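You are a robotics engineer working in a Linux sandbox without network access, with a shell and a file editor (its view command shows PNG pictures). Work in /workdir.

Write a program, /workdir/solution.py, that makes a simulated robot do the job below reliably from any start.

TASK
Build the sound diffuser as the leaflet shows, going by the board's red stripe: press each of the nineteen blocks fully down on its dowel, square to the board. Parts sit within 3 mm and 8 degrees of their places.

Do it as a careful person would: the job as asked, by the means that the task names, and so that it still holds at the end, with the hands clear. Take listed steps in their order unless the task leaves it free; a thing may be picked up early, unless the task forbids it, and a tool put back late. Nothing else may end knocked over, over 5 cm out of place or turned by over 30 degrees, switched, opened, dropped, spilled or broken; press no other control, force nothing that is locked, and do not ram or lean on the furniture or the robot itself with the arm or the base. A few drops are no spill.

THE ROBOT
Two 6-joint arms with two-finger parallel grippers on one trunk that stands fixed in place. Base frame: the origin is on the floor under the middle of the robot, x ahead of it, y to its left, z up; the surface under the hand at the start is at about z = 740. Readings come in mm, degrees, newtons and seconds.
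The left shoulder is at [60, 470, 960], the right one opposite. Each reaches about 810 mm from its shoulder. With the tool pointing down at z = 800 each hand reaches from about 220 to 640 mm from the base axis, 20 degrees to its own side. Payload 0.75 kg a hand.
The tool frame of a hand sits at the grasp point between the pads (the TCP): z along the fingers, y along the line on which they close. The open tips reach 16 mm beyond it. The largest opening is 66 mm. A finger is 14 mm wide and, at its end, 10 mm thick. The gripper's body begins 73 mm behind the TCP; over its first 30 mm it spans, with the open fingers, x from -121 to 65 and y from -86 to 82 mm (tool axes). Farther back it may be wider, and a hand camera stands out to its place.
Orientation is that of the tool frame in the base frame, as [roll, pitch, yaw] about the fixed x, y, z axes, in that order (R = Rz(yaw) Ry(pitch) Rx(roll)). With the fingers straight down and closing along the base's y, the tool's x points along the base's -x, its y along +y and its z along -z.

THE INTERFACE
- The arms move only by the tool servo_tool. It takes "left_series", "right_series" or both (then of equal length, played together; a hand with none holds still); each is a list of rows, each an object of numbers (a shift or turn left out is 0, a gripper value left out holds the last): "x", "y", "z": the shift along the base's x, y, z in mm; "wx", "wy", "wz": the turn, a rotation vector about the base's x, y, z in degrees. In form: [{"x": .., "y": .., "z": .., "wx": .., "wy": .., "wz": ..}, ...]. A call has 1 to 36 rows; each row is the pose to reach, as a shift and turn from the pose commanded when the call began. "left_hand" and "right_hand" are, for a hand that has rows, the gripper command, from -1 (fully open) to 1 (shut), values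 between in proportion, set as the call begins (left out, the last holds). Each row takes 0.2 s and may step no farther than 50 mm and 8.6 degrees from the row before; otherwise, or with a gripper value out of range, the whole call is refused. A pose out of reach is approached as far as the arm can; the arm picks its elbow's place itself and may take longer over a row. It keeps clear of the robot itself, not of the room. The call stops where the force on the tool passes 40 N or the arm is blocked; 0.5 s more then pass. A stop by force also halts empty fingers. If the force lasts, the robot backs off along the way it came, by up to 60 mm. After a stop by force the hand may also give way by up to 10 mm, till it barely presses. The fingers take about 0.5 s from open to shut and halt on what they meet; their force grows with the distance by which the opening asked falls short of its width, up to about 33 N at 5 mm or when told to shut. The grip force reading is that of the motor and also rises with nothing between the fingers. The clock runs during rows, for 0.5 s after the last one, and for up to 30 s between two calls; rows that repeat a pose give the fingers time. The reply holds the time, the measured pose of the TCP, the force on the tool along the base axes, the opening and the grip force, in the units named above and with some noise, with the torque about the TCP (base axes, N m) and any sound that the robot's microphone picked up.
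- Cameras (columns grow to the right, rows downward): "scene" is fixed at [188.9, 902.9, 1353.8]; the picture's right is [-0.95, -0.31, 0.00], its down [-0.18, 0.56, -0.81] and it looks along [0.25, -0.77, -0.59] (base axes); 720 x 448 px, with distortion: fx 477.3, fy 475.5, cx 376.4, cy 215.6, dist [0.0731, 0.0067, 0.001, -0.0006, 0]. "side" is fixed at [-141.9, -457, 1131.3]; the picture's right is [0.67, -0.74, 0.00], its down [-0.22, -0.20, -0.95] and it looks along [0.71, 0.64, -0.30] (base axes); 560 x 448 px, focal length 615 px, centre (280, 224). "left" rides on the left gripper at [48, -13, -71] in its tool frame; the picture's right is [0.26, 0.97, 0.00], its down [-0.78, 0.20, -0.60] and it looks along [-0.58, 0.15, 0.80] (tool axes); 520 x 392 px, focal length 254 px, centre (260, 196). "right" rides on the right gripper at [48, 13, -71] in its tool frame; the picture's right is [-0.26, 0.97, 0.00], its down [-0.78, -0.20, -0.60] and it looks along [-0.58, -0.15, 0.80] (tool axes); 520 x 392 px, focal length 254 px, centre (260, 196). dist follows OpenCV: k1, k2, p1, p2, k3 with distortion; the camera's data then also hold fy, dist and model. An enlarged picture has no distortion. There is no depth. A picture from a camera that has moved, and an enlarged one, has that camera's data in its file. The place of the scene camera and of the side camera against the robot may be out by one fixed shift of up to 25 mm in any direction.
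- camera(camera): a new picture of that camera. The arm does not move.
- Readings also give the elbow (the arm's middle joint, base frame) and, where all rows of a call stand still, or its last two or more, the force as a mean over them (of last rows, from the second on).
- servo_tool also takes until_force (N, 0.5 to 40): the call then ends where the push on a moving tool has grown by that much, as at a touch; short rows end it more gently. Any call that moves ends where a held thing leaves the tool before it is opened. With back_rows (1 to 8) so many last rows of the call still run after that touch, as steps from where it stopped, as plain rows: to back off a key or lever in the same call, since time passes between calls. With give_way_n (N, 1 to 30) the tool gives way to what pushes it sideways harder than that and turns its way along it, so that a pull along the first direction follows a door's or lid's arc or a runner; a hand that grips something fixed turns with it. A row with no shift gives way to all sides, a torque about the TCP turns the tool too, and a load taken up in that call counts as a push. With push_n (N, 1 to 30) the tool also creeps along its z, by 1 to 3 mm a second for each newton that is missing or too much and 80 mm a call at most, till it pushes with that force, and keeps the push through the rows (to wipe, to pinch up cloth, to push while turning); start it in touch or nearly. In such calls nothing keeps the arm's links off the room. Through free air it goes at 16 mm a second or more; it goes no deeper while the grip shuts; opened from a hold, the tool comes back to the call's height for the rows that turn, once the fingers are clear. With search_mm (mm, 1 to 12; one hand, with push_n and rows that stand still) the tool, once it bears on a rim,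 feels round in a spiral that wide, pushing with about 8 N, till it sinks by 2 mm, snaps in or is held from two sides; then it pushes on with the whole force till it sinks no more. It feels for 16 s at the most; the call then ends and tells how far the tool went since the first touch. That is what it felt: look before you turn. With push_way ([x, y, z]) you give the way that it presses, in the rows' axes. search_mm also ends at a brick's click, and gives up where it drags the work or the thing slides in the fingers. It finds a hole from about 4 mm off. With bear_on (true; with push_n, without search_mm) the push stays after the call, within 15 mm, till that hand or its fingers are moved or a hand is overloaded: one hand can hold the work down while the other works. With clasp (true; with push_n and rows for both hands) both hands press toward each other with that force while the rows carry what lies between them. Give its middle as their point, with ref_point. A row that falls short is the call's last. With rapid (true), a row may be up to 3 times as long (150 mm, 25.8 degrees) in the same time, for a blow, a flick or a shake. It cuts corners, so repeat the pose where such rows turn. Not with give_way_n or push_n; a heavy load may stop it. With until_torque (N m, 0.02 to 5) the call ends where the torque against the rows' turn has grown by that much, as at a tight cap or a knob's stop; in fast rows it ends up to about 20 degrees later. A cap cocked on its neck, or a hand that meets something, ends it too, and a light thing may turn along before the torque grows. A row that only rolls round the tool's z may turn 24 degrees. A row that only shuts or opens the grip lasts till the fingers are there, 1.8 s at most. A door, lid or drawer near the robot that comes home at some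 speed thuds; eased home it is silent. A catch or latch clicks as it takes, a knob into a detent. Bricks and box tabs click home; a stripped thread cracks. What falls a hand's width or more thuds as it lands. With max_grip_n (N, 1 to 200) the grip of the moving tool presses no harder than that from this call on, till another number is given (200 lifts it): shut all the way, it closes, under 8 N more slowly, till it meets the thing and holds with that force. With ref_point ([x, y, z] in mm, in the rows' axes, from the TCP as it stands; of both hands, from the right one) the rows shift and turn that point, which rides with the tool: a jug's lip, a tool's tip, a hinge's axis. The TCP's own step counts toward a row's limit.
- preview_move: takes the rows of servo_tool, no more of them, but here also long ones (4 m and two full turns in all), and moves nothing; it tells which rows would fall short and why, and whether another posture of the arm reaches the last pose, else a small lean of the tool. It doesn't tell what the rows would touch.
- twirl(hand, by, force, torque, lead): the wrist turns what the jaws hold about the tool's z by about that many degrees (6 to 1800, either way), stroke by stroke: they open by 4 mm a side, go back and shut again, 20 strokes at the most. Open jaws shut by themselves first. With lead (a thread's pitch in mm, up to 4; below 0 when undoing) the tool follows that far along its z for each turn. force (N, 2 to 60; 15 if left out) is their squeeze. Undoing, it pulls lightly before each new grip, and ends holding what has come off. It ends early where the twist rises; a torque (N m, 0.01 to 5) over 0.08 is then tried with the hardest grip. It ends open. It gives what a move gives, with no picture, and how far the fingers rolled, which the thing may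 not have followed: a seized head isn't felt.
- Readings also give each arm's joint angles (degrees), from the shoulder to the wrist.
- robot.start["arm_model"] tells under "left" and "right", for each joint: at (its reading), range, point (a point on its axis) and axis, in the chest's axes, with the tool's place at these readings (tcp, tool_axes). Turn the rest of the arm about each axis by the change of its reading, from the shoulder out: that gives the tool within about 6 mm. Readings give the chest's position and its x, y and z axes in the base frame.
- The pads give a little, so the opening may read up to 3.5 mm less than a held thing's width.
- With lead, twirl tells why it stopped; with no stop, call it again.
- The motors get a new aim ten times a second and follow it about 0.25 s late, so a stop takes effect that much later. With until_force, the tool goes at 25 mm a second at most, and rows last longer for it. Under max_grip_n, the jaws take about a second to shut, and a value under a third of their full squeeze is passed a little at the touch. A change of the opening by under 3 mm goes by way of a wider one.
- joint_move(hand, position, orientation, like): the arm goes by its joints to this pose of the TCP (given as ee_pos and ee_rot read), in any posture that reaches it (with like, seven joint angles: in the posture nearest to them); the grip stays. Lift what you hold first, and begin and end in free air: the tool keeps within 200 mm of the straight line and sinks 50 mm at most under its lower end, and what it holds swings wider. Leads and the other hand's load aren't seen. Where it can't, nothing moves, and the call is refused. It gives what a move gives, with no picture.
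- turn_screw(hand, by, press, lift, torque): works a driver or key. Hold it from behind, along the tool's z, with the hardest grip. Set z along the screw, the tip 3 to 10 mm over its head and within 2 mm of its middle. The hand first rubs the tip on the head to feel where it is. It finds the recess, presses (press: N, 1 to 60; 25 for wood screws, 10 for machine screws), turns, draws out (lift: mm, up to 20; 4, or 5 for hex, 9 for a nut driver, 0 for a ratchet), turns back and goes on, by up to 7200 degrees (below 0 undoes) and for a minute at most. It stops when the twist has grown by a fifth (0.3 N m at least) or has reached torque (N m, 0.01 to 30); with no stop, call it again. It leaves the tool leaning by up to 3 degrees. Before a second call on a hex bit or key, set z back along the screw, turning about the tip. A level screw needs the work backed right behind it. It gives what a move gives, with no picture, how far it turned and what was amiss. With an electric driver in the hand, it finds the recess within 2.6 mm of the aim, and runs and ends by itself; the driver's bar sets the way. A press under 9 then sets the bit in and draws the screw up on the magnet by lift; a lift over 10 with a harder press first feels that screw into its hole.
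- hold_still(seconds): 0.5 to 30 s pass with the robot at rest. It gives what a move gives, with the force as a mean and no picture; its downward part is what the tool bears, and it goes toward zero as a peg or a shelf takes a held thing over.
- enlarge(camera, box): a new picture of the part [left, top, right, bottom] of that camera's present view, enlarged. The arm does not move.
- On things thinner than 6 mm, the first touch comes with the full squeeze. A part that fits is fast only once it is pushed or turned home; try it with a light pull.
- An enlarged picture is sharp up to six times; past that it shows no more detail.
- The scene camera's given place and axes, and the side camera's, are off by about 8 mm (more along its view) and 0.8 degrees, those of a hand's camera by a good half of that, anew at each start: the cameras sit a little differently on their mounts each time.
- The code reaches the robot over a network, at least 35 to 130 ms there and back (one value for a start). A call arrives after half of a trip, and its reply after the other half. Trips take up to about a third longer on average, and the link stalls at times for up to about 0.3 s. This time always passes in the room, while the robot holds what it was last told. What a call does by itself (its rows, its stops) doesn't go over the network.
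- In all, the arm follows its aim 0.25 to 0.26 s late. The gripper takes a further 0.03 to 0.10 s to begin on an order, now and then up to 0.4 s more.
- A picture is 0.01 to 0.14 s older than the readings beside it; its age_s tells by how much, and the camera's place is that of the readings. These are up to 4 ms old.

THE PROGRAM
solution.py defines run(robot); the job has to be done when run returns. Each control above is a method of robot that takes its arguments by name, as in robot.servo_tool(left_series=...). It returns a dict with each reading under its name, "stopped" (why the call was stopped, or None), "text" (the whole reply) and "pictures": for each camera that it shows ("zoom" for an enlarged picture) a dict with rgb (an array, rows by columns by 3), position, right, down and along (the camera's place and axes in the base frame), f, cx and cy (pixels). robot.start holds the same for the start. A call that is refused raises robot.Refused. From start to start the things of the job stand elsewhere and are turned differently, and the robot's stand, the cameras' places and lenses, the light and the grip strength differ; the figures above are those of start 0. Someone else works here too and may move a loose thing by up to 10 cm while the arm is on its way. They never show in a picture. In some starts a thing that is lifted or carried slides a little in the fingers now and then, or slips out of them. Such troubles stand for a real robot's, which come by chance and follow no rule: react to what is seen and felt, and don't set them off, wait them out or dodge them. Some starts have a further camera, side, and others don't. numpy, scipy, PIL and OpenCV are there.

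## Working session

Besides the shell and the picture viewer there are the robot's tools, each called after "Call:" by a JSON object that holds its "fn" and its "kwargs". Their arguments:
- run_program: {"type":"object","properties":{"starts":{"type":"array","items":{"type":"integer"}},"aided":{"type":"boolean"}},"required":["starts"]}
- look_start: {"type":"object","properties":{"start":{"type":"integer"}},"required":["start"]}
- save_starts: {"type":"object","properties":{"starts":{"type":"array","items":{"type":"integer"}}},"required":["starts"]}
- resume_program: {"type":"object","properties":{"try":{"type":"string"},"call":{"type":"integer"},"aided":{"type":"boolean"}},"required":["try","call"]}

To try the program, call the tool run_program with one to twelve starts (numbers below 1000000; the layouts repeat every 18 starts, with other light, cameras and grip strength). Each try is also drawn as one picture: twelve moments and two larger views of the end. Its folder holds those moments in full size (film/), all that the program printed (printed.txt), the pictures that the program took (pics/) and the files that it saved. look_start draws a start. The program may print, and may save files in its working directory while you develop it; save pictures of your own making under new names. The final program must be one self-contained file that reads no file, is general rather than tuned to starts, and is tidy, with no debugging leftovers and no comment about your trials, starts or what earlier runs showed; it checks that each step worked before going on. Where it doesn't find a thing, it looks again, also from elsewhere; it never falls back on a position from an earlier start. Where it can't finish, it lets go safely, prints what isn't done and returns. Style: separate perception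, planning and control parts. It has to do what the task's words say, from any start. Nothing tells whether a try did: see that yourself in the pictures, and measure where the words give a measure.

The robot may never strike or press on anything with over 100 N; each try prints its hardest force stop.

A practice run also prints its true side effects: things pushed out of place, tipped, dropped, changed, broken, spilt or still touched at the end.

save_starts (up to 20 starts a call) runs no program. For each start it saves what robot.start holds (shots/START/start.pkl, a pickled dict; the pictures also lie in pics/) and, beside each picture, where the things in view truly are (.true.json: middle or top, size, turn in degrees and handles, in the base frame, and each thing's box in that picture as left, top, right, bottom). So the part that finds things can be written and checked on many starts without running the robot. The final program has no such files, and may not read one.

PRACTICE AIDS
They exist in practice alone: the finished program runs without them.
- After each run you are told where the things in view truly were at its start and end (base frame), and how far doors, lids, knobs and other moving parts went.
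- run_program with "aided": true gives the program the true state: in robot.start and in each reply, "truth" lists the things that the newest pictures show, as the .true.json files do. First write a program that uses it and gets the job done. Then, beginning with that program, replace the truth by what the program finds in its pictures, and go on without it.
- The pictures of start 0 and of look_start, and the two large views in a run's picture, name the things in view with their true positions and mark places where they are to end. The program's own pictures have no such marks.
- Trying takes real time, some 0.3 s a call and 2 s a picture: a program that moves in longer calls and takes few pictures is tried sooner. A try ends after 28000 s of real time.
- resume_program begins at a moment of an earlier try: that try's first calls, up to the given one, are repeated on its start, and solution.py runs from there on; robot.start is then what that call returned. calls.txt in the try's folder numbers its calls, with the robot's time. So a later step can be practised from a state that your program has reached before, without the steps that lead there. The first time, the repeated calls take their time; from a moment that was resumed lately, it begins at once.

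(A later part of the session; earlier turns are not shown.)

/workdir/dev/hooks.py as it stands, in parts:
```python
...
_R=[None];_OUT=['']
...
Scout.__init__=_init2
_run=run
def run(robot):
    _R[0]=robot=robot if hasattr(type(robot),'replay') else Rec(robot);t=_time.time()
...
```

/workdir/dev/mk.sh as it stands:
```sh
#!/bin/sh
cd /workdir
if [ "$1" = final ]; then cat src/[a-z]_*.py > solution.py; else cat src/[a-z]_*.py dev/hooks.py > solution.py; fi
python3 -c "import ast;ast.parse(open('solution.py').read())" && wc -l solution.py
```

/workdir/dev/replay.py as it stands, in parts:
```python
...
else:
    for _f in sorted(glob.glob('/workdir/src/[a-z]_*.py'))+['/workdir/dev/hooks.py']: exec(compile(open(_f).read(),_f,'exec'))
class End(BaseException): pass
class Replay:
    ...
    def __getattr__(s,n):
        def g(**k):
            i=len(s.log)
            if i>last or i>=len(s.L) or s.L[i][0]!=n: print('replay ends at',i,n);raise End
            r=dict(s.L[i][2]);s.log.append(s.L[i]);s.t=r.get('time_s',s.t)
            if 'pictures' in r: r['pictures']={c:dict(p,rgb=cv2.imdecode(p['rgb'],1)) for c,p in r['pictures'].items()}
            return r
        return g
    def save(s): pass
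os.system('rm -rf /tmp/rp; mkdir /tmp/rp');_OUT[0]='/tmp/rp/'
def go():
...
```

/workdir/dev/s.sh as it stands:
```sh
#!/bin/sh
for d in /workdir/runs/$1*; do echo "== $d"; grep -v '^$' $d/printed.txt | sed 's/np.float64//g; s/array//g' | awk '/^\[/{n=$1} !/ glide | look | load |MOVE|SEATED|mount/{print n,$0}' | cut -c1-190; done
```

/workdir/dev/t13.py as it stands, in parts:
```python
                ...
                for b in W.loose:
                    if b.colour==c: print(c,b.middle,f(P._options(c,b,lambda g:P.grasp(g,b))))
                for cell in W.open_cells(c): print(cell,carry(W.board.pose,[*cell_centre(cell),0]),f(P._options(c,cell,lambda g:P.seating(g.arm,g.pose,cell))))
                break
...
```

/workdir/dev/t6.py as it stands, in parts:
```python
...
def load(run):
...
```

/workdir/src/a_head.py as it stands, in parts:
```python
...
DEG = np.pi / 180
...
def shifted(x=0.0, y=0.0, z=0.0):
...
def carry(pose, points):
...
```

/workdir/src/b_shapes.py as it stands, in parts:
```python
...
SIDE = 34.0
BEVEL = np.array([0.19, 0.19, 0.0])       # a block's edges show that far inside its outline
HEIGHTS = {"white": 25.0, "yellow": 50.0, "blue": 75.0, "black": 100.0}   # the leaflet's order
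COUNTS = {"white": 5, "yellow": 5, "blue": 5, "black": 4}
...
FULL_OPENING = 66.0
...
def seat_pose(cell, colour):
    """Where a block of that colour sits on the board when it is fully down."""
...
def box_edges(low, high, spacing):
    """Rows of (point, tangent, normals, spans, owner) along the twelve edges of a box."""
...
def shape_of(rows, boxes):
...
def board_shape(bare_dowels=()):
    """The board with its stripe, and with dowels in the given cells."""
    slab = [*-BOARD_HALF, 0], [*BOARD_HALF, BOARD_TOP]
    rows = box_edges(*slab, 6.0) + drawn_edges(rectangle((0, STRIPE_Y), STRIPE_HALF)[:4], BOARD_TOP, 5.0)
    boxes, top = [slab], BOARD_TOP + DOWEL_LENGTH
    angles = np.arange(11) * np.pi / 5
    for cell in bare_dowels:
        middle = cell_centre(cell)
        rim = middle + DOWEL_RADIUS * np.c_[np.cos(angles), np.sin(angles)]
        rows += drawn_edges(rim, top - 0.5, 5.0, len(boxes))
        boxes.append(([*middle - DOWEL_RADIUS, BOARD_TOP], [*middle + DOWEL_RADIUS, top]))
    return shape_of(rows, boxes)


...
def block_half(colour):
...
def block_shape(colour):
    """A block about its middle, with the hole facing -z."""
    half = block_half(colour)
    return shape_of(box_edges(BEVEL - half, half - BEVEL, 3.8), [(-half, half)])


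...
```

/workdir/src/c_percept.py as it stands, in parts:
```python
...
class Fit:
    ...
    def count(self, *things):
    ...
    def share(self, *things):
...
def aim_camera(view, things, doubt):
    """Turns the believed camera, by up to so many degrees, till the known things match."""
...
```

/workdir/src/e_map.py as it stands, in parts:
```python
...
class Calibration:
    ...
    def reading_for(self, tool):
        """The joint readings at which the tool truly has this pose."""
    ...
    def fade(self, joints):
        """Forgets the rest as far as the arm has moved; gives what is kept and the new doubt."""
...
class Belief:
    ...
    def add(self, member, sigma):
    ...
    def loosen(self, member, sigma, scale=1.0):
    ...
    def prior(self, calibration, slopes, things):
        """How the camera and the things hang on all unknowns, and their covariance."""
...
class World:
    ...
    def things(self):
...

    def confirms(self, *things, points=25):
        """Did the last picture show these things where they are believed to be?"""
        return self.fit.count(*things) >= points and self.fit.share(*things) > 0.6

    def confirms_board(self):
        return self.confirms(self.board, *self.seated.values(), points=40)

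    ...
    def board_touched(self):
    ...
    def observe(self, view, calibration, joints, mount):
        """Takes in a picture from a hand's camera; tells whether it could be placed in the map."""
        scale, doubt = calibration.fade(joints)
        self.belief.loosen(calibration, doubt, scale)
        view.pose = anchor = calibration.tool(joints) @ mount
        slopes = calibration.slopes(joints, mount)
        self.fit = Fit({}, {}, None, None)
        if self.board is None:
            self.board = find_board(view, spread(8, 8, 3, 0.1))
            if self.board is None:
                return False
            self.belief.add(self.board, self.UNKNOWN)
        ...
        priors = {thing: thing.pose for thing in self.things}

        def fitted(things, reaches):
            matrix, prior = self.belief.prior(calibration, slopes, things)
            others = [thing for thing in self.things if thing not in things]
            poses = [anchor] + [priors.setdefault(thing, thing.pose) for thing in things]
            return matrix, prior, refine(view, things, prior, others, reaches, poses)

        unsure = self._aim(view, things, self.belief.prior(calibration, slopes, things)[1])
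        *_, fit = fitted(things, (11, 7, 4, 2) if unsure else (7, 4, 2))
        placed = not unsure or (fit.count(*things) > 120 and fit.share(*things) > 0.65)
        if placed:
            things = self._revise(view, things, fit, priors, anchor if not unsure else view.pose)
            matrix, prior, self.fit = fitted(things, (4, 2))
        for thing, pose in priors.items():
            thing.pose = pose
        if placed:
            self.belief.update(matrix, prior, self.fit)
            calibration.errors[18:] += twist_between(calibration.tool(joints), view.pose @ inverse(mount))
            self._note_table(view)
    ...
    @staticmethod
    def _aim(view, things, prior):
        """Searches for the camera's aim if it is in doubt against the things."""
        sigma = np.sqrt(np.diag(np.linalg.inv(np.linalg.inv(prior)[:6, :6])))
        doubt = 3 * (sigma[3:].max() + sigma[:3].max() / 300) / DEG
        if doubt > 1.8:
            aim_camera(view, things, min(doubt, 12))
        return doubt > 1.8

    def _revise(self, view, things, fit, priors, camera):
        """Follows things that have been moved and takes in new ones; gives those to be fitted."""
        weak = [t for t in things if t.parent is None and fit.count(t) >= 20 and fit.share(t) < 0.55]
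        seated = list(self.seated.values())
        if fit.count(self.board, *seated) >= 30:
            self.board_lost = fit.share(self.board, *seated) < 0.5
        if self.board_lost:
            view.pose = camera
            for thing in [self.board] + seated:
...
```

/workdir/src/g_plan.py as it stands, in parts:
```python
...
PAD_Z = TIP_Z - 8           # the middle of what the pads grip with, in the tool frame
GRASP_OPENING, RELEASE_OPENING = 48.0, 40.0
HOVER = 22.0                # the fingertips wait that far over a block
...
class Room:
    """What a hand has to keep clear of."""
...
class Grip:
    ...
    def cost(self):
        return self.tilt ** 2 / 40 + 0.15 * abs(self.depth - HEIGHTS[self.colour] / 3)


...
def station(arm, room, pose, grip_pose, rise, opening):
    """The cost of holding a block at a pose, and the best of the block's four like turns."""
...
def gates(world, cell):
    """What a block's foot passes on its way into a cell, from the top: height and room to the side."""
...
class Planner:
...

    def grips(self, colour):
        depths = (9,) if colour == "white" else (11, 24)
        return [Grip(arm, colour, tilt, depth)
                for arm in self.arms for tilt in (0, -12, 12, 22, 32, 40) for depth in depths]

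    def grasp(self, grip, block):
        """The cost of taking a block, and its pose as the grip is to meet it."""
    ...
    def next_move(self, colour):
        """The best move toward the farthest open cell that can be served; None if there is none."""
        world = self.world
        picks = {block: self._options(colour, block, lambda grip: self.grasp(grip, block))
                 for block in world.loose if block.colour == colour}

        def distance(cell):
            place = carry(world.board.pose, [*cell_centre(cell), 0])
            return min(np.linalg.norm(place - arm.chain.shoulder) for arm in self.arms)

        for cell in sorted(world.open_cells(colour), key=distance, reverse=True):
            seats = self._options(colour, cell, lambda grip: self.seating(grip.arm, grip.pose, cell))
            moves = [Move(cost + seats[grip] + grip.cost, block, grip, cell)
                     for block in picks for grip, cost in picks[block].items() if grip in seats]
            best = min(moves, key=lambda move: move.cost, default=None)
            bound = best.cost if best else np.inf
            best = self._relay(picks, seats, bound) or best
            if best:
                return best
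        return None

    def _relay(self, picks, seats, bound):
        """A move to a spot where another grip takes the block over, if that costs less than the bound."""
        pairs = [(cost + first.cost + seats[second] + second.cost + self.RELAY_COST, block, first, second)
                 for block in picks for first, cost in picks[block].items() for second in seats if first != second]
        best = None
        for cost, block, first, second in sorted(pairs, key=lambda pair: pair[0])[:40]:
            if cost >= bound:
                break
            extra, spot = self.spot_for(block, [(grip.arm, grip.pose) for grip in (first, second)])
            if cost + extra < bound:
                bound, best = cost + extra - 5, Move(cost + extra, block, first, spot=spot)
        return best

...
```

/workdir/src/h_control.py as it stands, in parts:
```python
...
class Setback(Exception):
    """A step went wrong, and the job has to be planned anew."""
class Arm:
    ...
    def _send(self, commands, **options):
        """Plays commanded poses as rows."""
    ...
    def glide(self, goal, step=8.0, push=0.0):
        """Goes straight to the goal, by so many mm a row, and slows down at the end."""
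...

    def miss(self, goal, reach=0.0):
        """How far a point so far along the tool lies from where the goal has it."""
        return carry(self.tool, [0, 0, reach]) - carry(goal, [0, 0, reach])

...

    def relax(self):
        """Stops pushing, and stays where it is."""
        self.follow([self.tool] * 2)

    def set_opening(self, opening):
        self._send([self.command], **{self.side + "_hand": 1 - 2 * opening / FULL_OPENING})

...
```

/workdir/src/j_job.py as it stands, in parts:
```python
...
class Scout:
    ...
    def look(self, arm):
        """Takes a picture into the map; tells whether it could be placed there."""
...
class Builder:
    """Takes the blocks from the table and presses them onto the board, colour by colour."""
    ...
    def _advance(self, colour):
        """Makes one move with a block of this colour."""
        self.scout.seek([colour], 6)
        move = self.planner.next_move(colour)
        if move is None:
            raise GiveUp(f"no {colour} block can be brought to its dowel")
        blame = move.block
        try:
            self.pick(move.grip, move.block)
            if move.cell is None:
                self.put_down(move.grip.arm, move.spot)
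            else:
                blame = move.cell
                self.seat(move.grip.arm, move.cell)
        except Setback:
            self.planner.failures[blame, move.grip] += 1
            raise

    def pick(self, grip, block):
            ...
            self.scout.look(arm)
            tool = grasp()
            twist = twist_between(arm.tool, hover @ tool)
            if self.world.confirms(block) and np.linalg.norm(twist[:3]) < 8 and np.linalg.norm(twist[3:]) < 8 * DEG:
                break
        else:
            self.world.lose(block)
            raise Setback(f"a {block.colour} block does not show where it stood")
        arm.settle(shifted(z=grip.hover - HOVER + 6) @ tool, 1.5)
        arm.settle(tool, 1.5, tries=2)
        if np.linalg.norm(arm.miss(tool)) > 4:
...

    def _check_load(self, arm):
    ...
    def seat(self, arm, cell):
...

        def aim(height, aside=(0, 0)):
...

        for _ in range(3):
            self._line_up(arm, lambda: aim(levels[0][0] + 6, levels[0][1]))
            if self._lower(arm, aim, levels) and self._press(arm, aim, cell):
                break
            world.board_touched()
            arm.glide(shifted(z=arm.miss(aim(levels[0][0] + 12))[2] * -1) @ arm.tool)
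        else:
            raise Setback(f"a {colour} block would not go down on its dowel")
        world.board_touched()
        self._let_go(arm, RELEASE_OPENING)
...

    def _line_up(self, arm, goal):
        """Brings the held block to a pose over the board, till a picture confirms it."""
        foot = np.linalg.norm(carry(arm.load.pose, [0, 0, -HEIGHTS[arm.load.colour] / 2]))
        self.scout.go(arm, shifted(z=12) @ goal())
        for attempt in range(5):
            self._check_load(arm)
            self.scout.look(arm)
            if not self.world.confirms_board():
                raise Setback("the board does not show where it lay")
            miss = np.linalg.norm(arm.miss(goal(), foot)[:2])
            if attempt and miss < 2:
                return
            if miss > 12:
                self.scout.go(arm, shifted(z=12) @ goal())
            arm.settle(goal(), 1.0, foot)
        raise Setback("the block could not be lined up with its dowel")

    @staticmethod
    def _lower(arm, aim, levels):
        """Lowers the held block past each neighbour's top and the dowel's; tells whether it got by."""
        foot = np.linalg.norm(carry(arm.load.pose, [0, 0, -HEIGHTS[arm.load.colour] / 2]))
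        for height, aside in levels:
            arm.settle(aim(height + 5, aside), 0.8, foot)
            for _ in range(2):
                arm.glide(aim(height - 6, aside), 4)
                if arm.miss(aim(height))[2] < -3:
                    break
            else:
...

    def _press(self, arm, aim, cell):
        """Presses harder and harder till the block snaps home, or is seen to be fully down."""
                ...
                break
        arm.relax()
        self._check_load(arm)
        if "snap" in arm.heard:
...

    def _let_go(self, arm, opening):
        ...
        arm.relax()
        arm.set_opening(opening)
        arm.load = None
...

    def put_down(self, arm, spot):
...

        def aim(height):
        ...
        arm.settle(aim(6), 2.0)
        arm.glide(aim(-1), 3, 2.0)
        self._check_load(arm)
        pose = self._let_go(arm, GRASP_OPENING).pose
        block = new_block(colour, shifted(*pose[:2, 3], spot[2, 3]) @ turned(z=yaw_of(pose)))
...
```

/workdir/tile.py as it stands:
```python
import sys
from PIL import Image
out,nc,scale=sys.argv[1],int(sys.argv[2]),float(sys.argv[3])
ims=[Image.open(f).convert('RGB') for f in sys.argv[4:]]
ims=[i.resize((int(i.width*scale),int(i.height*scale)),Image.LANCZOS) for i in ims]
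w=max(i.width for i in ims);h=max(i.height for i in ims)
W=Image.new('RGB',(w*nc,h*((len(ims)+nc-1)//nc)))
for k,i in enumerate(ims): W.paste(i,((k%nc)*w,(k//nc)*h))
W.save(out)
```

View /workdir/v/t.png

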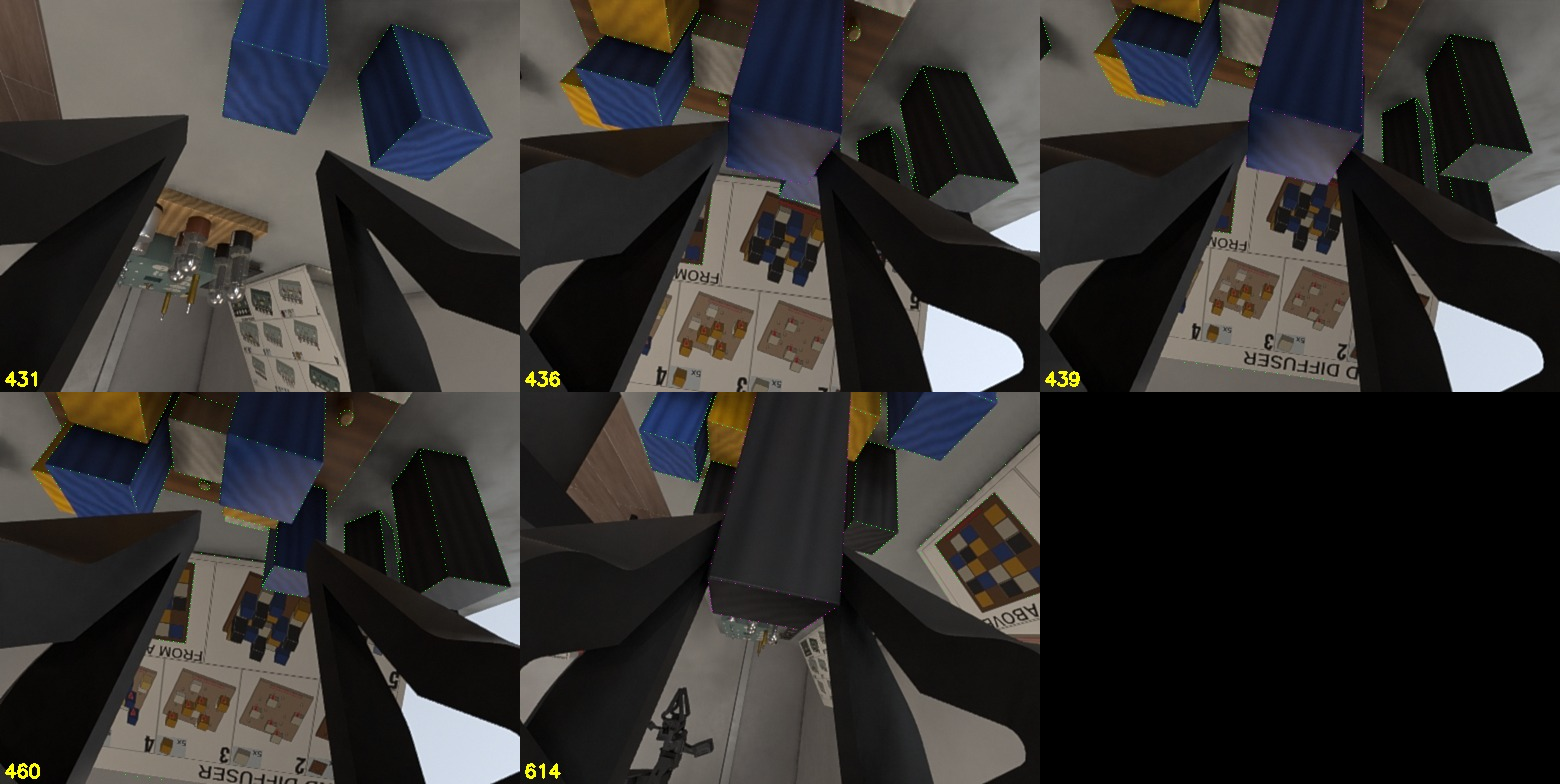

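```bash
cd /workdir && cat > dev/ed.py <<'EOF'
def sub(fn,a,b):
    fn=fn if '/' in fn else [f for f in __import__('glob').glob('/workdir/src/'+fn+'_*.py')][0]
    s=open(fn).read(); assert s.count(a)==1,(fn,s.count(a),a); open(fn,'w').write(s.replace(a,b))
def between(fn,a,b,new):
    fn=fn if '/' in fn else [f for f in __import__('glob').glob('/workdir/src/'+fn+'_*.py')][0]
    s=open(fn).read(); assert s.count(a)==1,(fn,s.count(a),a); i=s.index(a); j=s.index(b,i) if b else len(s); open(fn,'w').write(s[:i]+new+s[j:])
EOF
python3 - <<'EOF'
exec(open('dev/ed.py').read())
sub('b','''BEVEL = np.array([0.19, 0.19, 0.0])       # a block's edges show that far inside its outline
''','''BEVEL = 0.2                               # a block's rounded edges show that far inside its outline
''')
sub('b','''    return shape_of(box_edges(BEVEL - half, half - BEVEL, 3.8), [(-half, half)])''','''    shape = shape_of(box_edges(-half, half, 3.8), [(-half, half)])
    shape.points -= shape.normals.sum(1) * np.where(shape.tangents[:, 2:], BEVEL, BEVEL / 3)
    return shape''')
sub('b','rows = box_edges(*slab, 6.0)','rows = box_edges(*slab, 4.5)')
sub('e','''        unsure = self._aim(view, things, self.belief.prior(calibration, slopes, things)[1])
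        *_, fit = fitted(things, (11, 7, 4, 2) if unsure else (7, 4, 2))
        placed = not unsure or (fit.count(*things) > 120 and fit.share(*things) > 0.65)
''','''        doubt = self._aim_doubt(self.belief.prior(calibration, slopes, things)[1])
        unsure = doubt > 2.5
        if unsure:
            aim_camera(view, things, min(doubt, 12))
        *_, fit = fitted(things, (11, 7, 4, 2) if doubt > 1.5 else (7, 4, 2))
        placed = not unsure or (fit.count(*things) > 12 * min(doubt, 10) and fit.share(*things) > 0.65)
''')
between('e','    def _aim(view','    def _revise','''    def _aim_doubt(prior):
        """By how many degrees at the most the camera's aim may be out against the things."""
        sigma = np.sqrt(np.diag(np.linalg.inv(np.linalg.inv(prior)[:6, :6])))
        return 3 * (sigma[3:].max() + sigma[:3].max() / 300) / DEG

''')
sub('e','''        scale, doubt = calibration.fade(joints)
        self.belief.loosen(calibration, doubt, scale)''','''        scale, drift = calibration.fade(joints)
        self.belief.loosen(calibration, drift, scale)''')
sub('e','''    def confirms(self, *things, points=25):
        """Did the last picture show these things where they are believed to be?"""
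        return self.fit.count(*things) >= points and''','''    def confirms(self, *things):
        """Did the last picture show these things where they are believed to be?"""
        return self.fit.count(*things) >= 25 and''')
sub('e',', *self.seated.values(), points=40)',', *self.seated.values())')
sub('g','''        return self.tilt ** 2 / 40 + 0.15 * abs(self.depth - HEIGHTS[self.colour] / 3)''','''        return self.tilt ** 2 / 40 + 0.3 * (max(DEPTHS[self.colour]) - self.depth)''')
sub('g','''GRASP_OPENING, RELEASE''','''TILTS = (0, -12, 12, 22, 32, 40)
DEPTHS = {"white": (10,), "yellow": (12, 26), "blue": (12, 24, 36), "black": (12, 24, 36)}
GRASP_OPENING, RELEASE''')
between('g','    def grips(self','        def distance(cell)','''    def grasp(self, grip, block, room=None):
        """The cost of taking a block, and its pose as the grip is to meet it."""
        return station(grip.arm, room or Room(self.world, block), block.placed, grip.pose, grip.hover, GRASP_OPENING)

    def seating(self, arm, grip_pose, cell, room=None):
        """The cost of pressing a block into a cell, and its pose there."""
        seat = self.world.board.pose @ seat_pose(cell, self.world.plan[cell])
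        rise = gates(self.world, cell)[0][0] + 8
        return station(arm, room or Room(self.world), seat, grip_pose, rise, RELEASE_OPENING)

    def _options(self, colour, target, cost_of):
        """The grips that can serve a block or a cell, with their costs."""
        room = Room(self.world, target)
        grips = itertools.starmap(Grip, itertools.product(self.arms, [colour], TILTS, DEPTHS[colour]))
        costs = {grip: cost_of(grip, room)[0] + self.FAILURE_COST * self.failures[target, grip.arm, grip.tilt]
                 for grip in grips}
        return {grip: cost for grip, cost in costs.items() if cost < np.inf}

    def next_move(self, colour):
        """The best move toward the farthest open cell that can be served; None if there is none."""
        world = self.world
        picks = {block: self._options(colour, block, lambda grip, room: self.grasp(grip, block, room))
                 for block in world.loose if block.colour == colour}

''')
sub('g','lambda grip: self.seating(grip.arm, grip.pose, cell))','lambda grip, room: self.seating(grip.arm, grip.pose, cell, room))')
sub('g','''        for cost, block, first, second in sorted(pairs, key=lambda pair: pair[0])[:40]:
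            if cost >= bound:
                break
''','''        tried = set()
        for cost, block, first, second in sorted(pairs, key=lambda pair: pair[0]):
            kind = first.arm, first.tilt, second.arm, second.tilt
            if cost >= bound or kind in tried:
                continue
            tried.add(kind)
''')
sub('j','self.planner.failures[blame, move.grip] += 1','self.planner.failures[blame, move.grip.arm, move.grip.tilt] += 1')
between('h','    def miss(self','    def relax','''    def miss(self, goal):
        """How far the foot of the held block, or else the tool, lies from where the goal has it."""
        point = carry(self.load.pose, -block_half(self.load.colour) * [0, 0, 1]) if self.load else np.zeros(3)
        return carry(self.tool, point) - carry(goal, point)

    def settle(self, goal, within, tries=4):
        """Glides to a goal in free air, and corrects till it is within so many mm sideways."""
        for attempt in range(tries):
            if np.linalg.norm(self.miss(goal) * [1, 1, 0.4]) < within:
                return
            if attempt:
                error = self.calibration.reading_for(goal) - self.joints
                self.trim += np.clip(0.4 * error, -0.12 * DEG, 0.12 * DEG)
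            self.glide(goal)

''')
sub('h','''        self._send([self.command], **{self.side + "_hand": 1 - 2 * opening / FULL_OPENING})''','''        if abs(opening - self.opening) > 1.5:
            self._send([self.command], **{self.side + "_hand": 1 - 2 * opening / FULL_OPENING})''')
between('j','        for _ in range(3):\n            self._line_up','        world.board_touched()\n        self._let_go','''        for _ in range(3):
            self._line_up(arm, lambda: aim(levels[0][0] + 5, levels[0][1]))
            if all(self._pass(arm, aim, *level) for level in levels) and self._press(arm, aim, cell):
                break
            world.board_touched()
            arm.glide(shifted(z=-arm.miss(aim(levels[0][0] + 12))[2]) @ arm.tool)
        else:
            raise Setback(f"a {colour} block would not go down on its dowel")
''')
between('j','    def _line_up','    def _press','''    def _line_up(self, arm, goal):
        """Brings the held block to a pose over the board, till a picture confirms it."""
        self.scout.go(arm, shifted(z=15) @ goal())
        for attempt in range(5):
            self._check_load(arm)
            self.scout.look(arm)
            if not self.world.confirms_board():
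                raise Setback("the board does not show where it lay")
            miss = arm.miss(goal())
            if attempt and np.linalg.norm(miss[:2]) < 2 and miss[2] > -3:
                return
            if np.linalg.norm(miss[:2]) > 10 or miss[2] < -3:
                self.scout.go(arm, shifted(z=15) @ goal())
            arm.settle(goal(), 1.2)
        raise Setback("the block could not be lined up with its dowel")

    @staticmethod
    def _pass(arm, aim, height, aside):
        """Lowers the held block's foot past a neighbour's top, or the dowel's; tells whether it got by."""
        for nudge in ((0, 0), (0, 0), (0, 1.2), (0, -1.2)):
            arm.settle(aim(height + 4, aside + nudge), 0.9)
            arm.glide(aim(height - 6, aside + nudge), 4)
            if arm.miss(aim(height))[2] < -3:
                return True
        return False

''')
sub('j','''        arm.relax()
        arm.set_opening(opening)''','''        arm.set_opening(opening)''')
sub('j','''        arm.glide(aim(-1), 3, 2.0)
''','''        arm.glide(aim(-1), 3, 2.0)
        arm.relax()
''')
sub('j','arm.settle(shifted(z=grip.hover - HOVER + 6) @ tool, 1.5)\n        arm.settle(tool, 1.5, tries=2)','arm.settle(shifted(z=grip.hover - HOVER + 6) @ tool, 2.0)\n        arm.settle(tool, 2.0, tries=2)')
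sub('dev/t13.py','lambda g:P.grasp(g,b)','lambda g,r:P.grasp(g,b)');sub('dev/t13.py','lambda g:P.seating','lambda g,r:P.seating')
sub('dev/hooks.py','_run=run\n','''class _P(_pickle.Pickler):
    def persistent_id(s,o): return 'robot' if o is _R[0] else 'cls '+o.__name__ if isinstance(o,type) and globals().get(o.__name__) is o and o.__name__[0]!='_' and o not in (Counter,Rotation) else None
class _U(_pickle.Unpickler):
    def persistent_load(s,p): return _R[0] if p=='robot' else globals()[p[4:]]
_at=Builder._attempt
def _attempt(self,step,*a):
    _P(open(_OUT[0]+'state%04d.pkl'%(len(_R[0].log)-1),'wb')).dump(self.scout);return _at(self,step,*a)
Builder._attempt=_attempt
_run=run
''')
EOF
dev/mk.sh; python3 dev/t13.py 8 & python3 dev/t13.py 16; wait; python3 dev/replay.py 009 46 | tr -s ' ' | cut -c1-150 | tail -22; ls -la /tmp/rp/*.pkl
```

```text
2134 solution.py
blue [546.   15.  777.5] []
(0, -2) [460.17 160.74 740.  ] [('l', 0, 12, 1), ('l', 0, 24, 1), ('l', 0, 36, 6), ('l', -12, 12, 1), ('l', -12, 24, 1), ('l', -12, 36, 11), ('l', 12, 12, 1), ('l', 12, 24, 1), ('l', 12, 36, 11), ('l', 22, 12, 3), ('l', 22, 24, 3), ('l', 22, 36, 16), ('l', 32, 12, 4), ('l', 32, 24, 5), ('l', 32, 36, 20), ('l', 40, 12, 6), ('l', 40, 24, 7), ('l', 40, 36, 24)]
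16 14s max 1.0 whL12(34) whL12(34) whL12(34) whR0>(61) whL12(35) whR22>(65) whL0(7) yeL32(40) yeL0(12) yeL0(18) yeL0(6) yeR0>(27) yeL0(2) blL12(16) blL12(19) blR22>(44) blL0(5) blR22>(43) blL0(1) FAILblue blL32(61)
white [446.  303.  752.5] []
(-2, -1) [466.06 200.59 740.  ] [('l', 0, 10, 4), ('l', -12, 10, 7), ('l', 12, 10, 8), ('l', 22, 10, 12), ('l', 32, 10, 16)]
8 16s max 1.1 whL12(36) whL12(35) whL12(42) whR0>(53) whL0(25) FAILwhite yeL40(57) yeL0(11) yeL0(16) yeR0>(32) yeL0(6) yeL22(36) blL12(15) blL-12(9) blR0>(33) blL0(6) blR12>(31) blL0(1) blR32>(89) blL0(5) blL32(42) blL22(21) blL32(42)
replay ends at 5 camera
ls: cannot access '/tmp/rp/*.pkl': No such file or directory
```

```bash
cd /workdir && python3 - <<'EOF'
exec(open('dev/ed.py').read())
sub('dev/replay.py','''            i=len(s.log)
''','''            i=len(s.log)
            hand=lambda k:[v for a,v in k.items() if a.endswith('_hand')]
            key=lambda n,k:n=='camera' or bool(hand(k))
            if key(n,k):
                while i<len(s.L) and not (s.L[i][0]==n and bool(hand(s.L[i][1]))==bool(hand(k))) and s.L[i][0]!='camera': s.log.append(s.L[i]);i+=1
            if n!='camera' and i<len(s.L) and (s.L[i][0]!=n or (key(*s.L[i][:2]) and not key(n,k))): return dict([r for a,b,r in s.log if 'left_ee_pos' in r][-1],stopped=None,text='')
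''')
EOF
python3 dev/replay.py 009 42 | tr -s ' ' | cut -c1-150 | tail -22; ls -la /tmp/rp/*.pkl
```

```text
[18 40s] look l 1 [ 0.81 0.73 -0.1 0.04 -0.25 0.09] 855 0.88 [0, 0, 0, 2] 1.9s
[18 40s] look l 1 [ 0.51 0.44 0.6 -0.09 -0.05 0.02] 803 0.93 [0, 0, 0, 0] 4.5s
[18 40s] look l 1 [ 0.36 -0.53 -0.26 0.05 0.17 0.07] 936 0.87 [0, 0, 0, 0] 2.4s
[28 79s] mount [-2.04 -1.48 -0.39 -0.19 -0.36 0.01] 1.0
[28 79s] look r 1 [ 3.99 -4.11 4.49 -0.1 2.75 0.06] 958 0.89 [0, 0, 0, 0] 3.0s
[28 79s] look r 1 [ 2.06 -0.13 -0.68 -0.2 -0.23 0.25] 457 0.97 [0, 0, 0, 0] 2.2s
[28 79s] look r 1 [ 0.37 2.22 0.69 0.45 0.08 -0.17] 209 0.86 [0, 0, 0, 0] 8.1s
[28 79s] look r 1 [ 0.1 -0.11 0.59 -0.18 0.17 -0.12] 339 0.93 [0, 0, 0, 0] 2.0s
[28 79s] MOVE white (np.float64(23.9), array([327., 63., 753.]), 'left', 0, 10, (-1, 2), None) 0.6s
[33 104s] look l 1 [-0.49 -0. -0.94 0.16 -0.06 -0.16] 465 0.85 [0, 0, 0, 0] 1.1s
[34 106s] glide z787.1 [ 0.43 0.31 1.49 0.01 -0.28 -0.13] [ 1.1 -0.7 2.7] 
[35 108s] glide z763.1 [ 0.38 0.41 1.92 0.15 -0.13 -0.15] [0. 0.6 2.7] 
[38 116s] load [-0.18 0.09 0.58 0.52 -0.35 -0.11] 0.92
[38 116s] look l 1 [ 1.23 -0.03 0.2 -0.14 0.05 -0.02] 96 0.93 [1, 0, 0, 0] 0.6s
[39 124s] glide z799.7 [ 84.4 41.23 -16.45 -0.15 0.27 -104.09] [-3. -0.4 3.2] 
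[39 124s] glide z799.7 [ 84.4 41.23 -16.45 -0.15 0.27 -104.09] [-3. -0.4 3.2] 
[39 124s] glide z799.7 [ 84.4 41.23 -16.45 -0.15 0.27 -104.09] [-3. -0.4 3.2] 
[39 124s] glide z799.7 [ 84.4 41.23 -16.45 -0.15 0.27 -104.09] [-3. -0.4 3.2] 
[40 124s] load [-0.23 -0.05 0.22 -0.32 1.34 -0.18] 0.93
[40 124s] look l 1 [0.43 1.16 0.33 0.08 0.06 0.08] 146 0.81 [1, 0, 0, 0] 0.4s
replay ends at 43 servo_tool
[42 128s] glide z799.9 [ 87.19 39.9 -35.14 0.31 0.03 -104.06] [-14.7 3.9 7.2] 
-rw-r--r-- 1 agent agent 854616 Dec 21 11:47 /tmp/rp/state0028.pkl
```

Call:
{"fn": "run_program", "kwargs": {"starts": [8,16,11,4], "aided": true}}

```text
start 8: the program ran to its end; ended at 1929 s after 927 calls; force stops 0; side effects: none; picture: runs/010_start8/film.png
truly, at the start (base frame, mm): diffuser board middle [503.0, 131.0, 755.0], turned -86.0 degrees; short diffuser block middle [446.0, 303.0, 752.0], turned -76.0 degrees; short diffuser block middle [355.0, -61.0, 752.0], turned -93.0 degrees; short diffuser block middle [345.0, 248.0, 752.0], turned -88.0 degrees; short diffuser block middle [363.0, -173.0, 752.0], turned -89.0 degrees; short diffuser block middle [339.0, 7.0, 752.0], turned 40.0 degrees; medium diffuser block middle [322.0, 447.0, 765.0], turned 21.0 degrees; medium diffuser block middle [407.0, 360.0, 765.0], turned -74.0 degrees; medium diffuser block middle [438.0, -183.0, 765.0], turned 70.0 degrees; medium diffuser block middle [339.0, 332.0, 765.0], turned -87.0 degrees; medium diffuser block middle [425.0, -39.0, 765.0], turned 132.0 degrees; long diffuser block middle [573.0, -174.0, 777.0], turned -4.0 degrees; long diffuser block middle [534.0, -51.0, 777.0], turned -171.0 degrees; long diffuser block middle [415.0, 429.0,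 777.0], turned 65.0 degrees; long diffuser block middle [423.0, -101.0, 777.0], turned -78.0 degrees; long diffuser block middle [596.0, 387.0, 777.0], turned 158.0 degrees
truly, at the end (base frame, mm): diffuser board middle [503.0, 134.0, 755.0], turned -87.0 degrees; short diffuser block middle [543.0, 136.0, 771.0], turned 3.0 degrees; short diffuser block middle [467.0, 204.0, 771.0], turned 3.0 degrees; short diffuser block middle [577.0, 174.0, 771.0], turned 2.0 degrees; short diffuser block middle [437.0, 94.0, 771.0], turned -176.0 degrees; short diffuser block middle [511.0, 62.0, 771.0], turned 93.0 degrees; medium diffuser block middle [509.0, 98.0, 783.0], turned -87.0 degrees; medium diffuser block middle [471.0, 132.0, 783.0], turned 3.0 degrees; medium diffuser block middle [431.0, 202.0, 783.0], turned 93.0 degrees; medium diffuser block middle [541.0, 172.0, 783.0], turned -177.0 degrees; medium diffuser block middle [583.0, 66.0, 783.0], turned -177.0 degrees; long diffuser block middle [505.0, 170.0, 796.0], turned 3.0 degrees; long diffuser block middle [435.0, 130.0, 796.0], turned -87.0 degrees; long diffuser block middle [545.0, 100.0, 796.0], turned 93.0 degrees; long diffuser block middle [574.0, 210.0, 796.0], turned -177.0 degrees; long diffuser block middle [475.0, 60.0, 796.0], turned -87.0 degrees

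start 16: the program ran to its end; ended at 1151 s after 595 calls; force stops 0; side effects: none; picture: runs/010_start16/film.png
truly, at the start (base frame, mm): diffuser board middle [528.0, 156.0, 755.0], turned -94.0 degrees; short diffuser block middle [501.0, 308.0, 752.0], turned -84.0 degrees; short diffuser block middle [391.0, -58.0, 752.0], turned 176.0 degrees; short diffuser block middle [368.0, 183.0, 752.0], turned 177.0 degrees; short diffuser block middle [484.0, -36.0, 752.0], turned -107.0 degrees; short diffuser block middle [370.0, 66.0, 752.0], turned -25.0 degrees; medium diffuser block middle [391.0, 526.0, 765.0], turned 128.0 degrees; medium diffuser block middle [479.0, 403.0, 765.0], turned -75.0 degrees; medium diffuser block middle [500.0, -126.0, 765.0], turned -121.0 degrees; medium diffuser block middle [418.0, 401.0, 765.0], turned 135.0 degrees; medium diffuser block middle [411.0, 0.0, 765.0], turned -70.0 degrees; long diffuser block middle [592.0, -150.0, 777.0], turned -22.0 degrees; long diffuser block middle [546.0, 15.0, 777.0], turned -92.0 degrees; long diffuser block middle [513.0, 483.0, 777.0], turned 143.0 degrees; long diffuser block middle [542.0, -44.0, 777.0], turned -108.0 degrees; long diffuser block middle [540.0, 367.0, 777.0], turned -121.0 degrees
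truly, at the end (base frame, mm): diffuser board middle [526.0, 158.0, 755.0], turned -93.0 degrees; short diffuser block middle [526.0, 86.0, 771.0], turned -94.0 degrees; short diffuser block middle [456.0, 126.0, 771.0], turned 177.0 degrees; short diffuser block middle [566.0, 156.0, 771.0], turned 177.0 degrees; short diffuser block middle [498.0, 232.0, 771.0], turned 86.0 degrees; short diffuser block middle [604.0, 190.0, 771.0], turned -3.0 degrees; medium diffuser block middle [568.0, 192.0, 783.0], turned -3.0 degrees; medium diffuser block middle [528.0, 122.0, 783.0], turned 177.0 degrees; medium diffuser block middle [462.0, 234.0, 783.0], turned -93.0 degrees; medium diffuser block middle [494.0, 160.0, 783.0], turned 176.0 degrees; medium diffuser block middle [598.0, 82.0, 783.0], turned -94.0 degrees; long diffuser block middle [490.0, 88.0, 796.0], turned -94.0 degrees; long diffuser block middle [458.0, 162.0, 795.0], turned -93.0 degrees; long diffuser block middle [606.0, 226.0, 797.0], turned 87.0 degrees; long diffuser block middle [532.0, 194.0, 796.0], turned -93.0 degrees; long diffuser block middle [564.0, 120.0, 796.0], turned -93.0 degrees

start 11: the program ran to its end; ended at 1118 s after 527 calls; force stops 0; side effects: none; picture: runs/010_start11/film.png
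truly, at the start (base frame, mm): diffuser board middle [390.0, 240.0, 755.0], turned 90.0 degrees; short diffuser block middle [392.0, 380.0, 752.0], turned -88.0 degrees; short diffuser block middle [347.0, -3.0, 752.0], turned -88.0 degrees; short diffuser block middle [301.0, 379.0, 752.0], turned -96.0 degrees; short diffuser block middle [306.0, -119.0, 752.0], turned -28.0 degrees; short diffuser block middle [323.0, 68.0, 752.0], turned -73.0 degrees; medium diffuser block middle [315.0, 527.0, 765.0], turned 66.0 degrees; medium diffuser block middle [451.0, 396.0, 765.0], turned -126.0 degrees; medium diffuser block middle [382.0, -77.0, 765.0], turned -70.0 degrees; medium diffuser block middle [309.0, 442.0, 765.0], turned 0.0 degrees; medium diffuser block middle [408.0, 81.0, 765.0], turned -82.0 degrees; long diffuser block middle [517.0, -68.0, 777.0], turned 101.0 degrees; long diffuser block middle [489.0, 40.0, 777.0], turned -35.0 degrees; long diffuser block middle [386.0, 520.0, 777.0], turned -90.0 degrees; long diffuser block middle [409.0, -1.0, 777.0], turned -162.0 degrees; long diffuser block middle [521.0, 391.0, 777.0], turned -129.0 degrees
truly, at the end (base frame, mm): diffuser board middle [302.0, 275.0, 755.0], turned 116.0 degrees; short diffuser block middle [347.0, 337.0, 771.0], turned -64.0 degrees; short diffuser block middle [267.0, 338.0, 771.0], turned -64.0 degrees; short diffuser block middle [266.0, 257.0, 771.0], turned 26.0 degrees; short diffuser block middle [250.0, 209.0, 771.0], turned 116.0 degrees; short diffuser block middle [363.0, 224.0, 771.0], turned 26.0 degrees; medium diffuser block middle [282.0, 225.0, 783.0], turned 116.0 degrees; medium diffuser block middle [283.0, 305.0, 783.0], turned -154.0 degrees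; medium diffuser block middle [202.0, 306.0, 783.0], turned -154.0 degrees; medium diffuser block middle [395.0, 240.0, 783.0], turned 26.0 degrees; medium diffuser block middle [331.0, 289.0, 783.0], turned 26.0 degrees; long diffuser block middle [250.0, 289.0, 796.0], turned -154.0 degrees; long diffuser block middle [299.0, 353.0, 796.0], turned 26.0 degrees; long diffuser block middle [363.0, 305.0, 796.0], turned -64.0 degrees; long diffuser block middle [266.0, 177.0, 796.0], turned 26.0 degrees; long diffuser block middle [315.0, 241.0, 796.0], turned -65.0 degrees

start 4: the program ran to its end; ended at 802 s after 389 calls; force stops 0; side effects: none; picture: runs/010_start4/film.png
truly, at the start (base frame, mm): diffuser board middle [456.0, 170.0, 755.0], turned -90.0 degrees; short diffuser block middle [373.0, 323.0, 752.0], turned -83.0 degrees; short diffuser block middle [316.0, -61.0, 752.0], turned -114.0 degrees; short diffuser block middle [314.0, 321.0, 752.0], turned -149.0 degrees; short diffuser block middle [366.0, -153.0, 752.0], turned -17.0 degrees; short diffuser block middle [365.0, 36.0, 752.0], turned -90.0 degrees; medium diffuser block middle [365.0, 488.0, 765.0], turned -97.0 degrees; medium diffuser block middle [397.0, 389.0, 765.0], turned -152.0 degrees; medium diffuser block middle [459.0, -227.0, 765.0], turned -123.0 degrees; medium diffuser block middle [337.0, 382.0, 765.0], turned -77.0 degrees; medium diffuser block middle [465.0, 23.0, 765.0], turned 11.0 degrees; long diffuser block middle [662.0, -73.0, 777.0], turned 24.0 degrees; long diffuser block middle [575.0, -16.0, 777.0], turned -79.0 degrees; long diffuser block middle [441.0, 456.0, 777.0], turned -142.0 degrees; long diffuser block middle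 [400.0, -72.0, 777.0], turned -71.0 degrees; long diffuser block middle [562.0, 406.0, 777.0], turned 130.0 degrees
truly, at the end (base frame, mm): diffuser board middle [453.0, 173.0, 755.0], turned -90.0 degrees; short diffuser block middle [422.0, 245.0, 771.0], turned 0.0 degrees; short diffuser block middle [493.0, 173.0, 771.0], turned -90.0 degrees; short diffuser block middle [529.0, 209.0, 771.0], turned -90.0 degrees; short diffuser block middle [385.0, 137.0, 771.0], turned -90.0 degrees; short diffuser block middle [457.0, 101.0, 771.0], turned -1.0 degrees; medium diffuser block middle [457.0, 137.0, 783.0], turned 180.0 degrees; medium diffuser block middle [421.0, 173.0, 783.0], turned 179.0 degrees; medium diffuser block middle [386.0, 245.0, 783.0], turned 179.0 degrees; medium diffuser block middle [493.0, 209.0, 783.0], turned 179.0 degrees; medium diffuser block middle [529.0, 101.0, 783.0], turned 90.0 degrees; long diffuser block middle [662.0, -73.0, 777.0], turned 24.0 degrees; long diffuser block middle [575.0, -16.0, 777.0], turned -79.0 degrees; long diffuser block middle [494.0, 137.0, 797.0], turned 180.0 degrees; long diffuser block middle [421.0, 101.0, 796.0], turned -1.0 degrees; long diffuser block middle [530.0, 245.0, 796.0], turned 90.0 degrees
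```

```bash
cd /workdir; dev/s.sh 010; python3 tile.py v/t.png 2 0.6 runs/010_start11/film.png runs/010_start8/film.png
```

```text
== /workdir/runs/010_start11
[131 Trying again: a yellow block is not free to take where it stood
[486 Trying again: the board does not show where it lay
[488 Trying again: the block does not show in the fingers as it should
[490 Trying again: the spot on the table is not free
[527 [527 1118s] END seated 19 worst [1.19 1.13 1.01] real 779s cpu 161s
== /workdir/runs/010_start16
[447 Trying again: the fingers did not get down round the block
[482 Trying again: the board does not show where it lay
[594 Not done: no black block can be brought to its dowel
[595 [595 1151s] END seated 18 worst [0.76 1.75 1.05] real 756s cpu 126s
== /workdir/runs/010_start4
[388 Not done: no blue block can be brought to its dowel
[389 [389 802s] END seated 13 worst [0.88 2.28 1.49] real 534s cpu 109s
== /workdir/runs/010_start8
[51 Trying again: the fingers did not get down round the block
[72 Trying again: a white block is not free to take where it stood
[138 Trying again: the fingers did not get down round the block
[501 Trying again: the board does not show where it lay
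[518 Trying again: the board does not show where it lay
[536 Trying again: the board does not show where it lay
[551 Trying again: the board does not show where it lay
[568 Trying again: the board does not show where it lay
[586 Trying again: the board does not show where it lay
[588 Trying again: the spot on the table is not free
[603 Trying again: the board does not show where it lay
[619 Trying again: the board does not show where it lay
[621 Trying again: the spot on the table is not free
[639 Trying again: the board does not show where it lay
[657 Trying again: the board does not show where it lay
[673 Trying again: the board does not show where it lay
[689 Trying again: the board does not show where it lay
[691 Trying again: the spot on the table is not free
[708 Trying again: the board does not show where it lay
[723 Trying again: the board does not show where it lay
[740 Trying again: the board does not show where it lay
[755 Trying again: the board does not show where it lay
[773 Trying again: the board does not show where it lay
[789 Trying again: the board does not show where it lay
[807 Trying again: the board does not show where it lay
[823 Trying again: the board does not show where it lay
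[840 Trying again: the board does not show where it lay
[861 Trying again: the board does not show where it lay
[879 Trying again: the board does not show where it lay
[898 Trying again: the board does not show where it lay
[914 Trying again: the board does not show where it lay
[914 Not done: too many steps went wrong
[927 [927 1929s] END seated 15 worst [0.83 0.96 1.24] real 1367s cpu 226s
```

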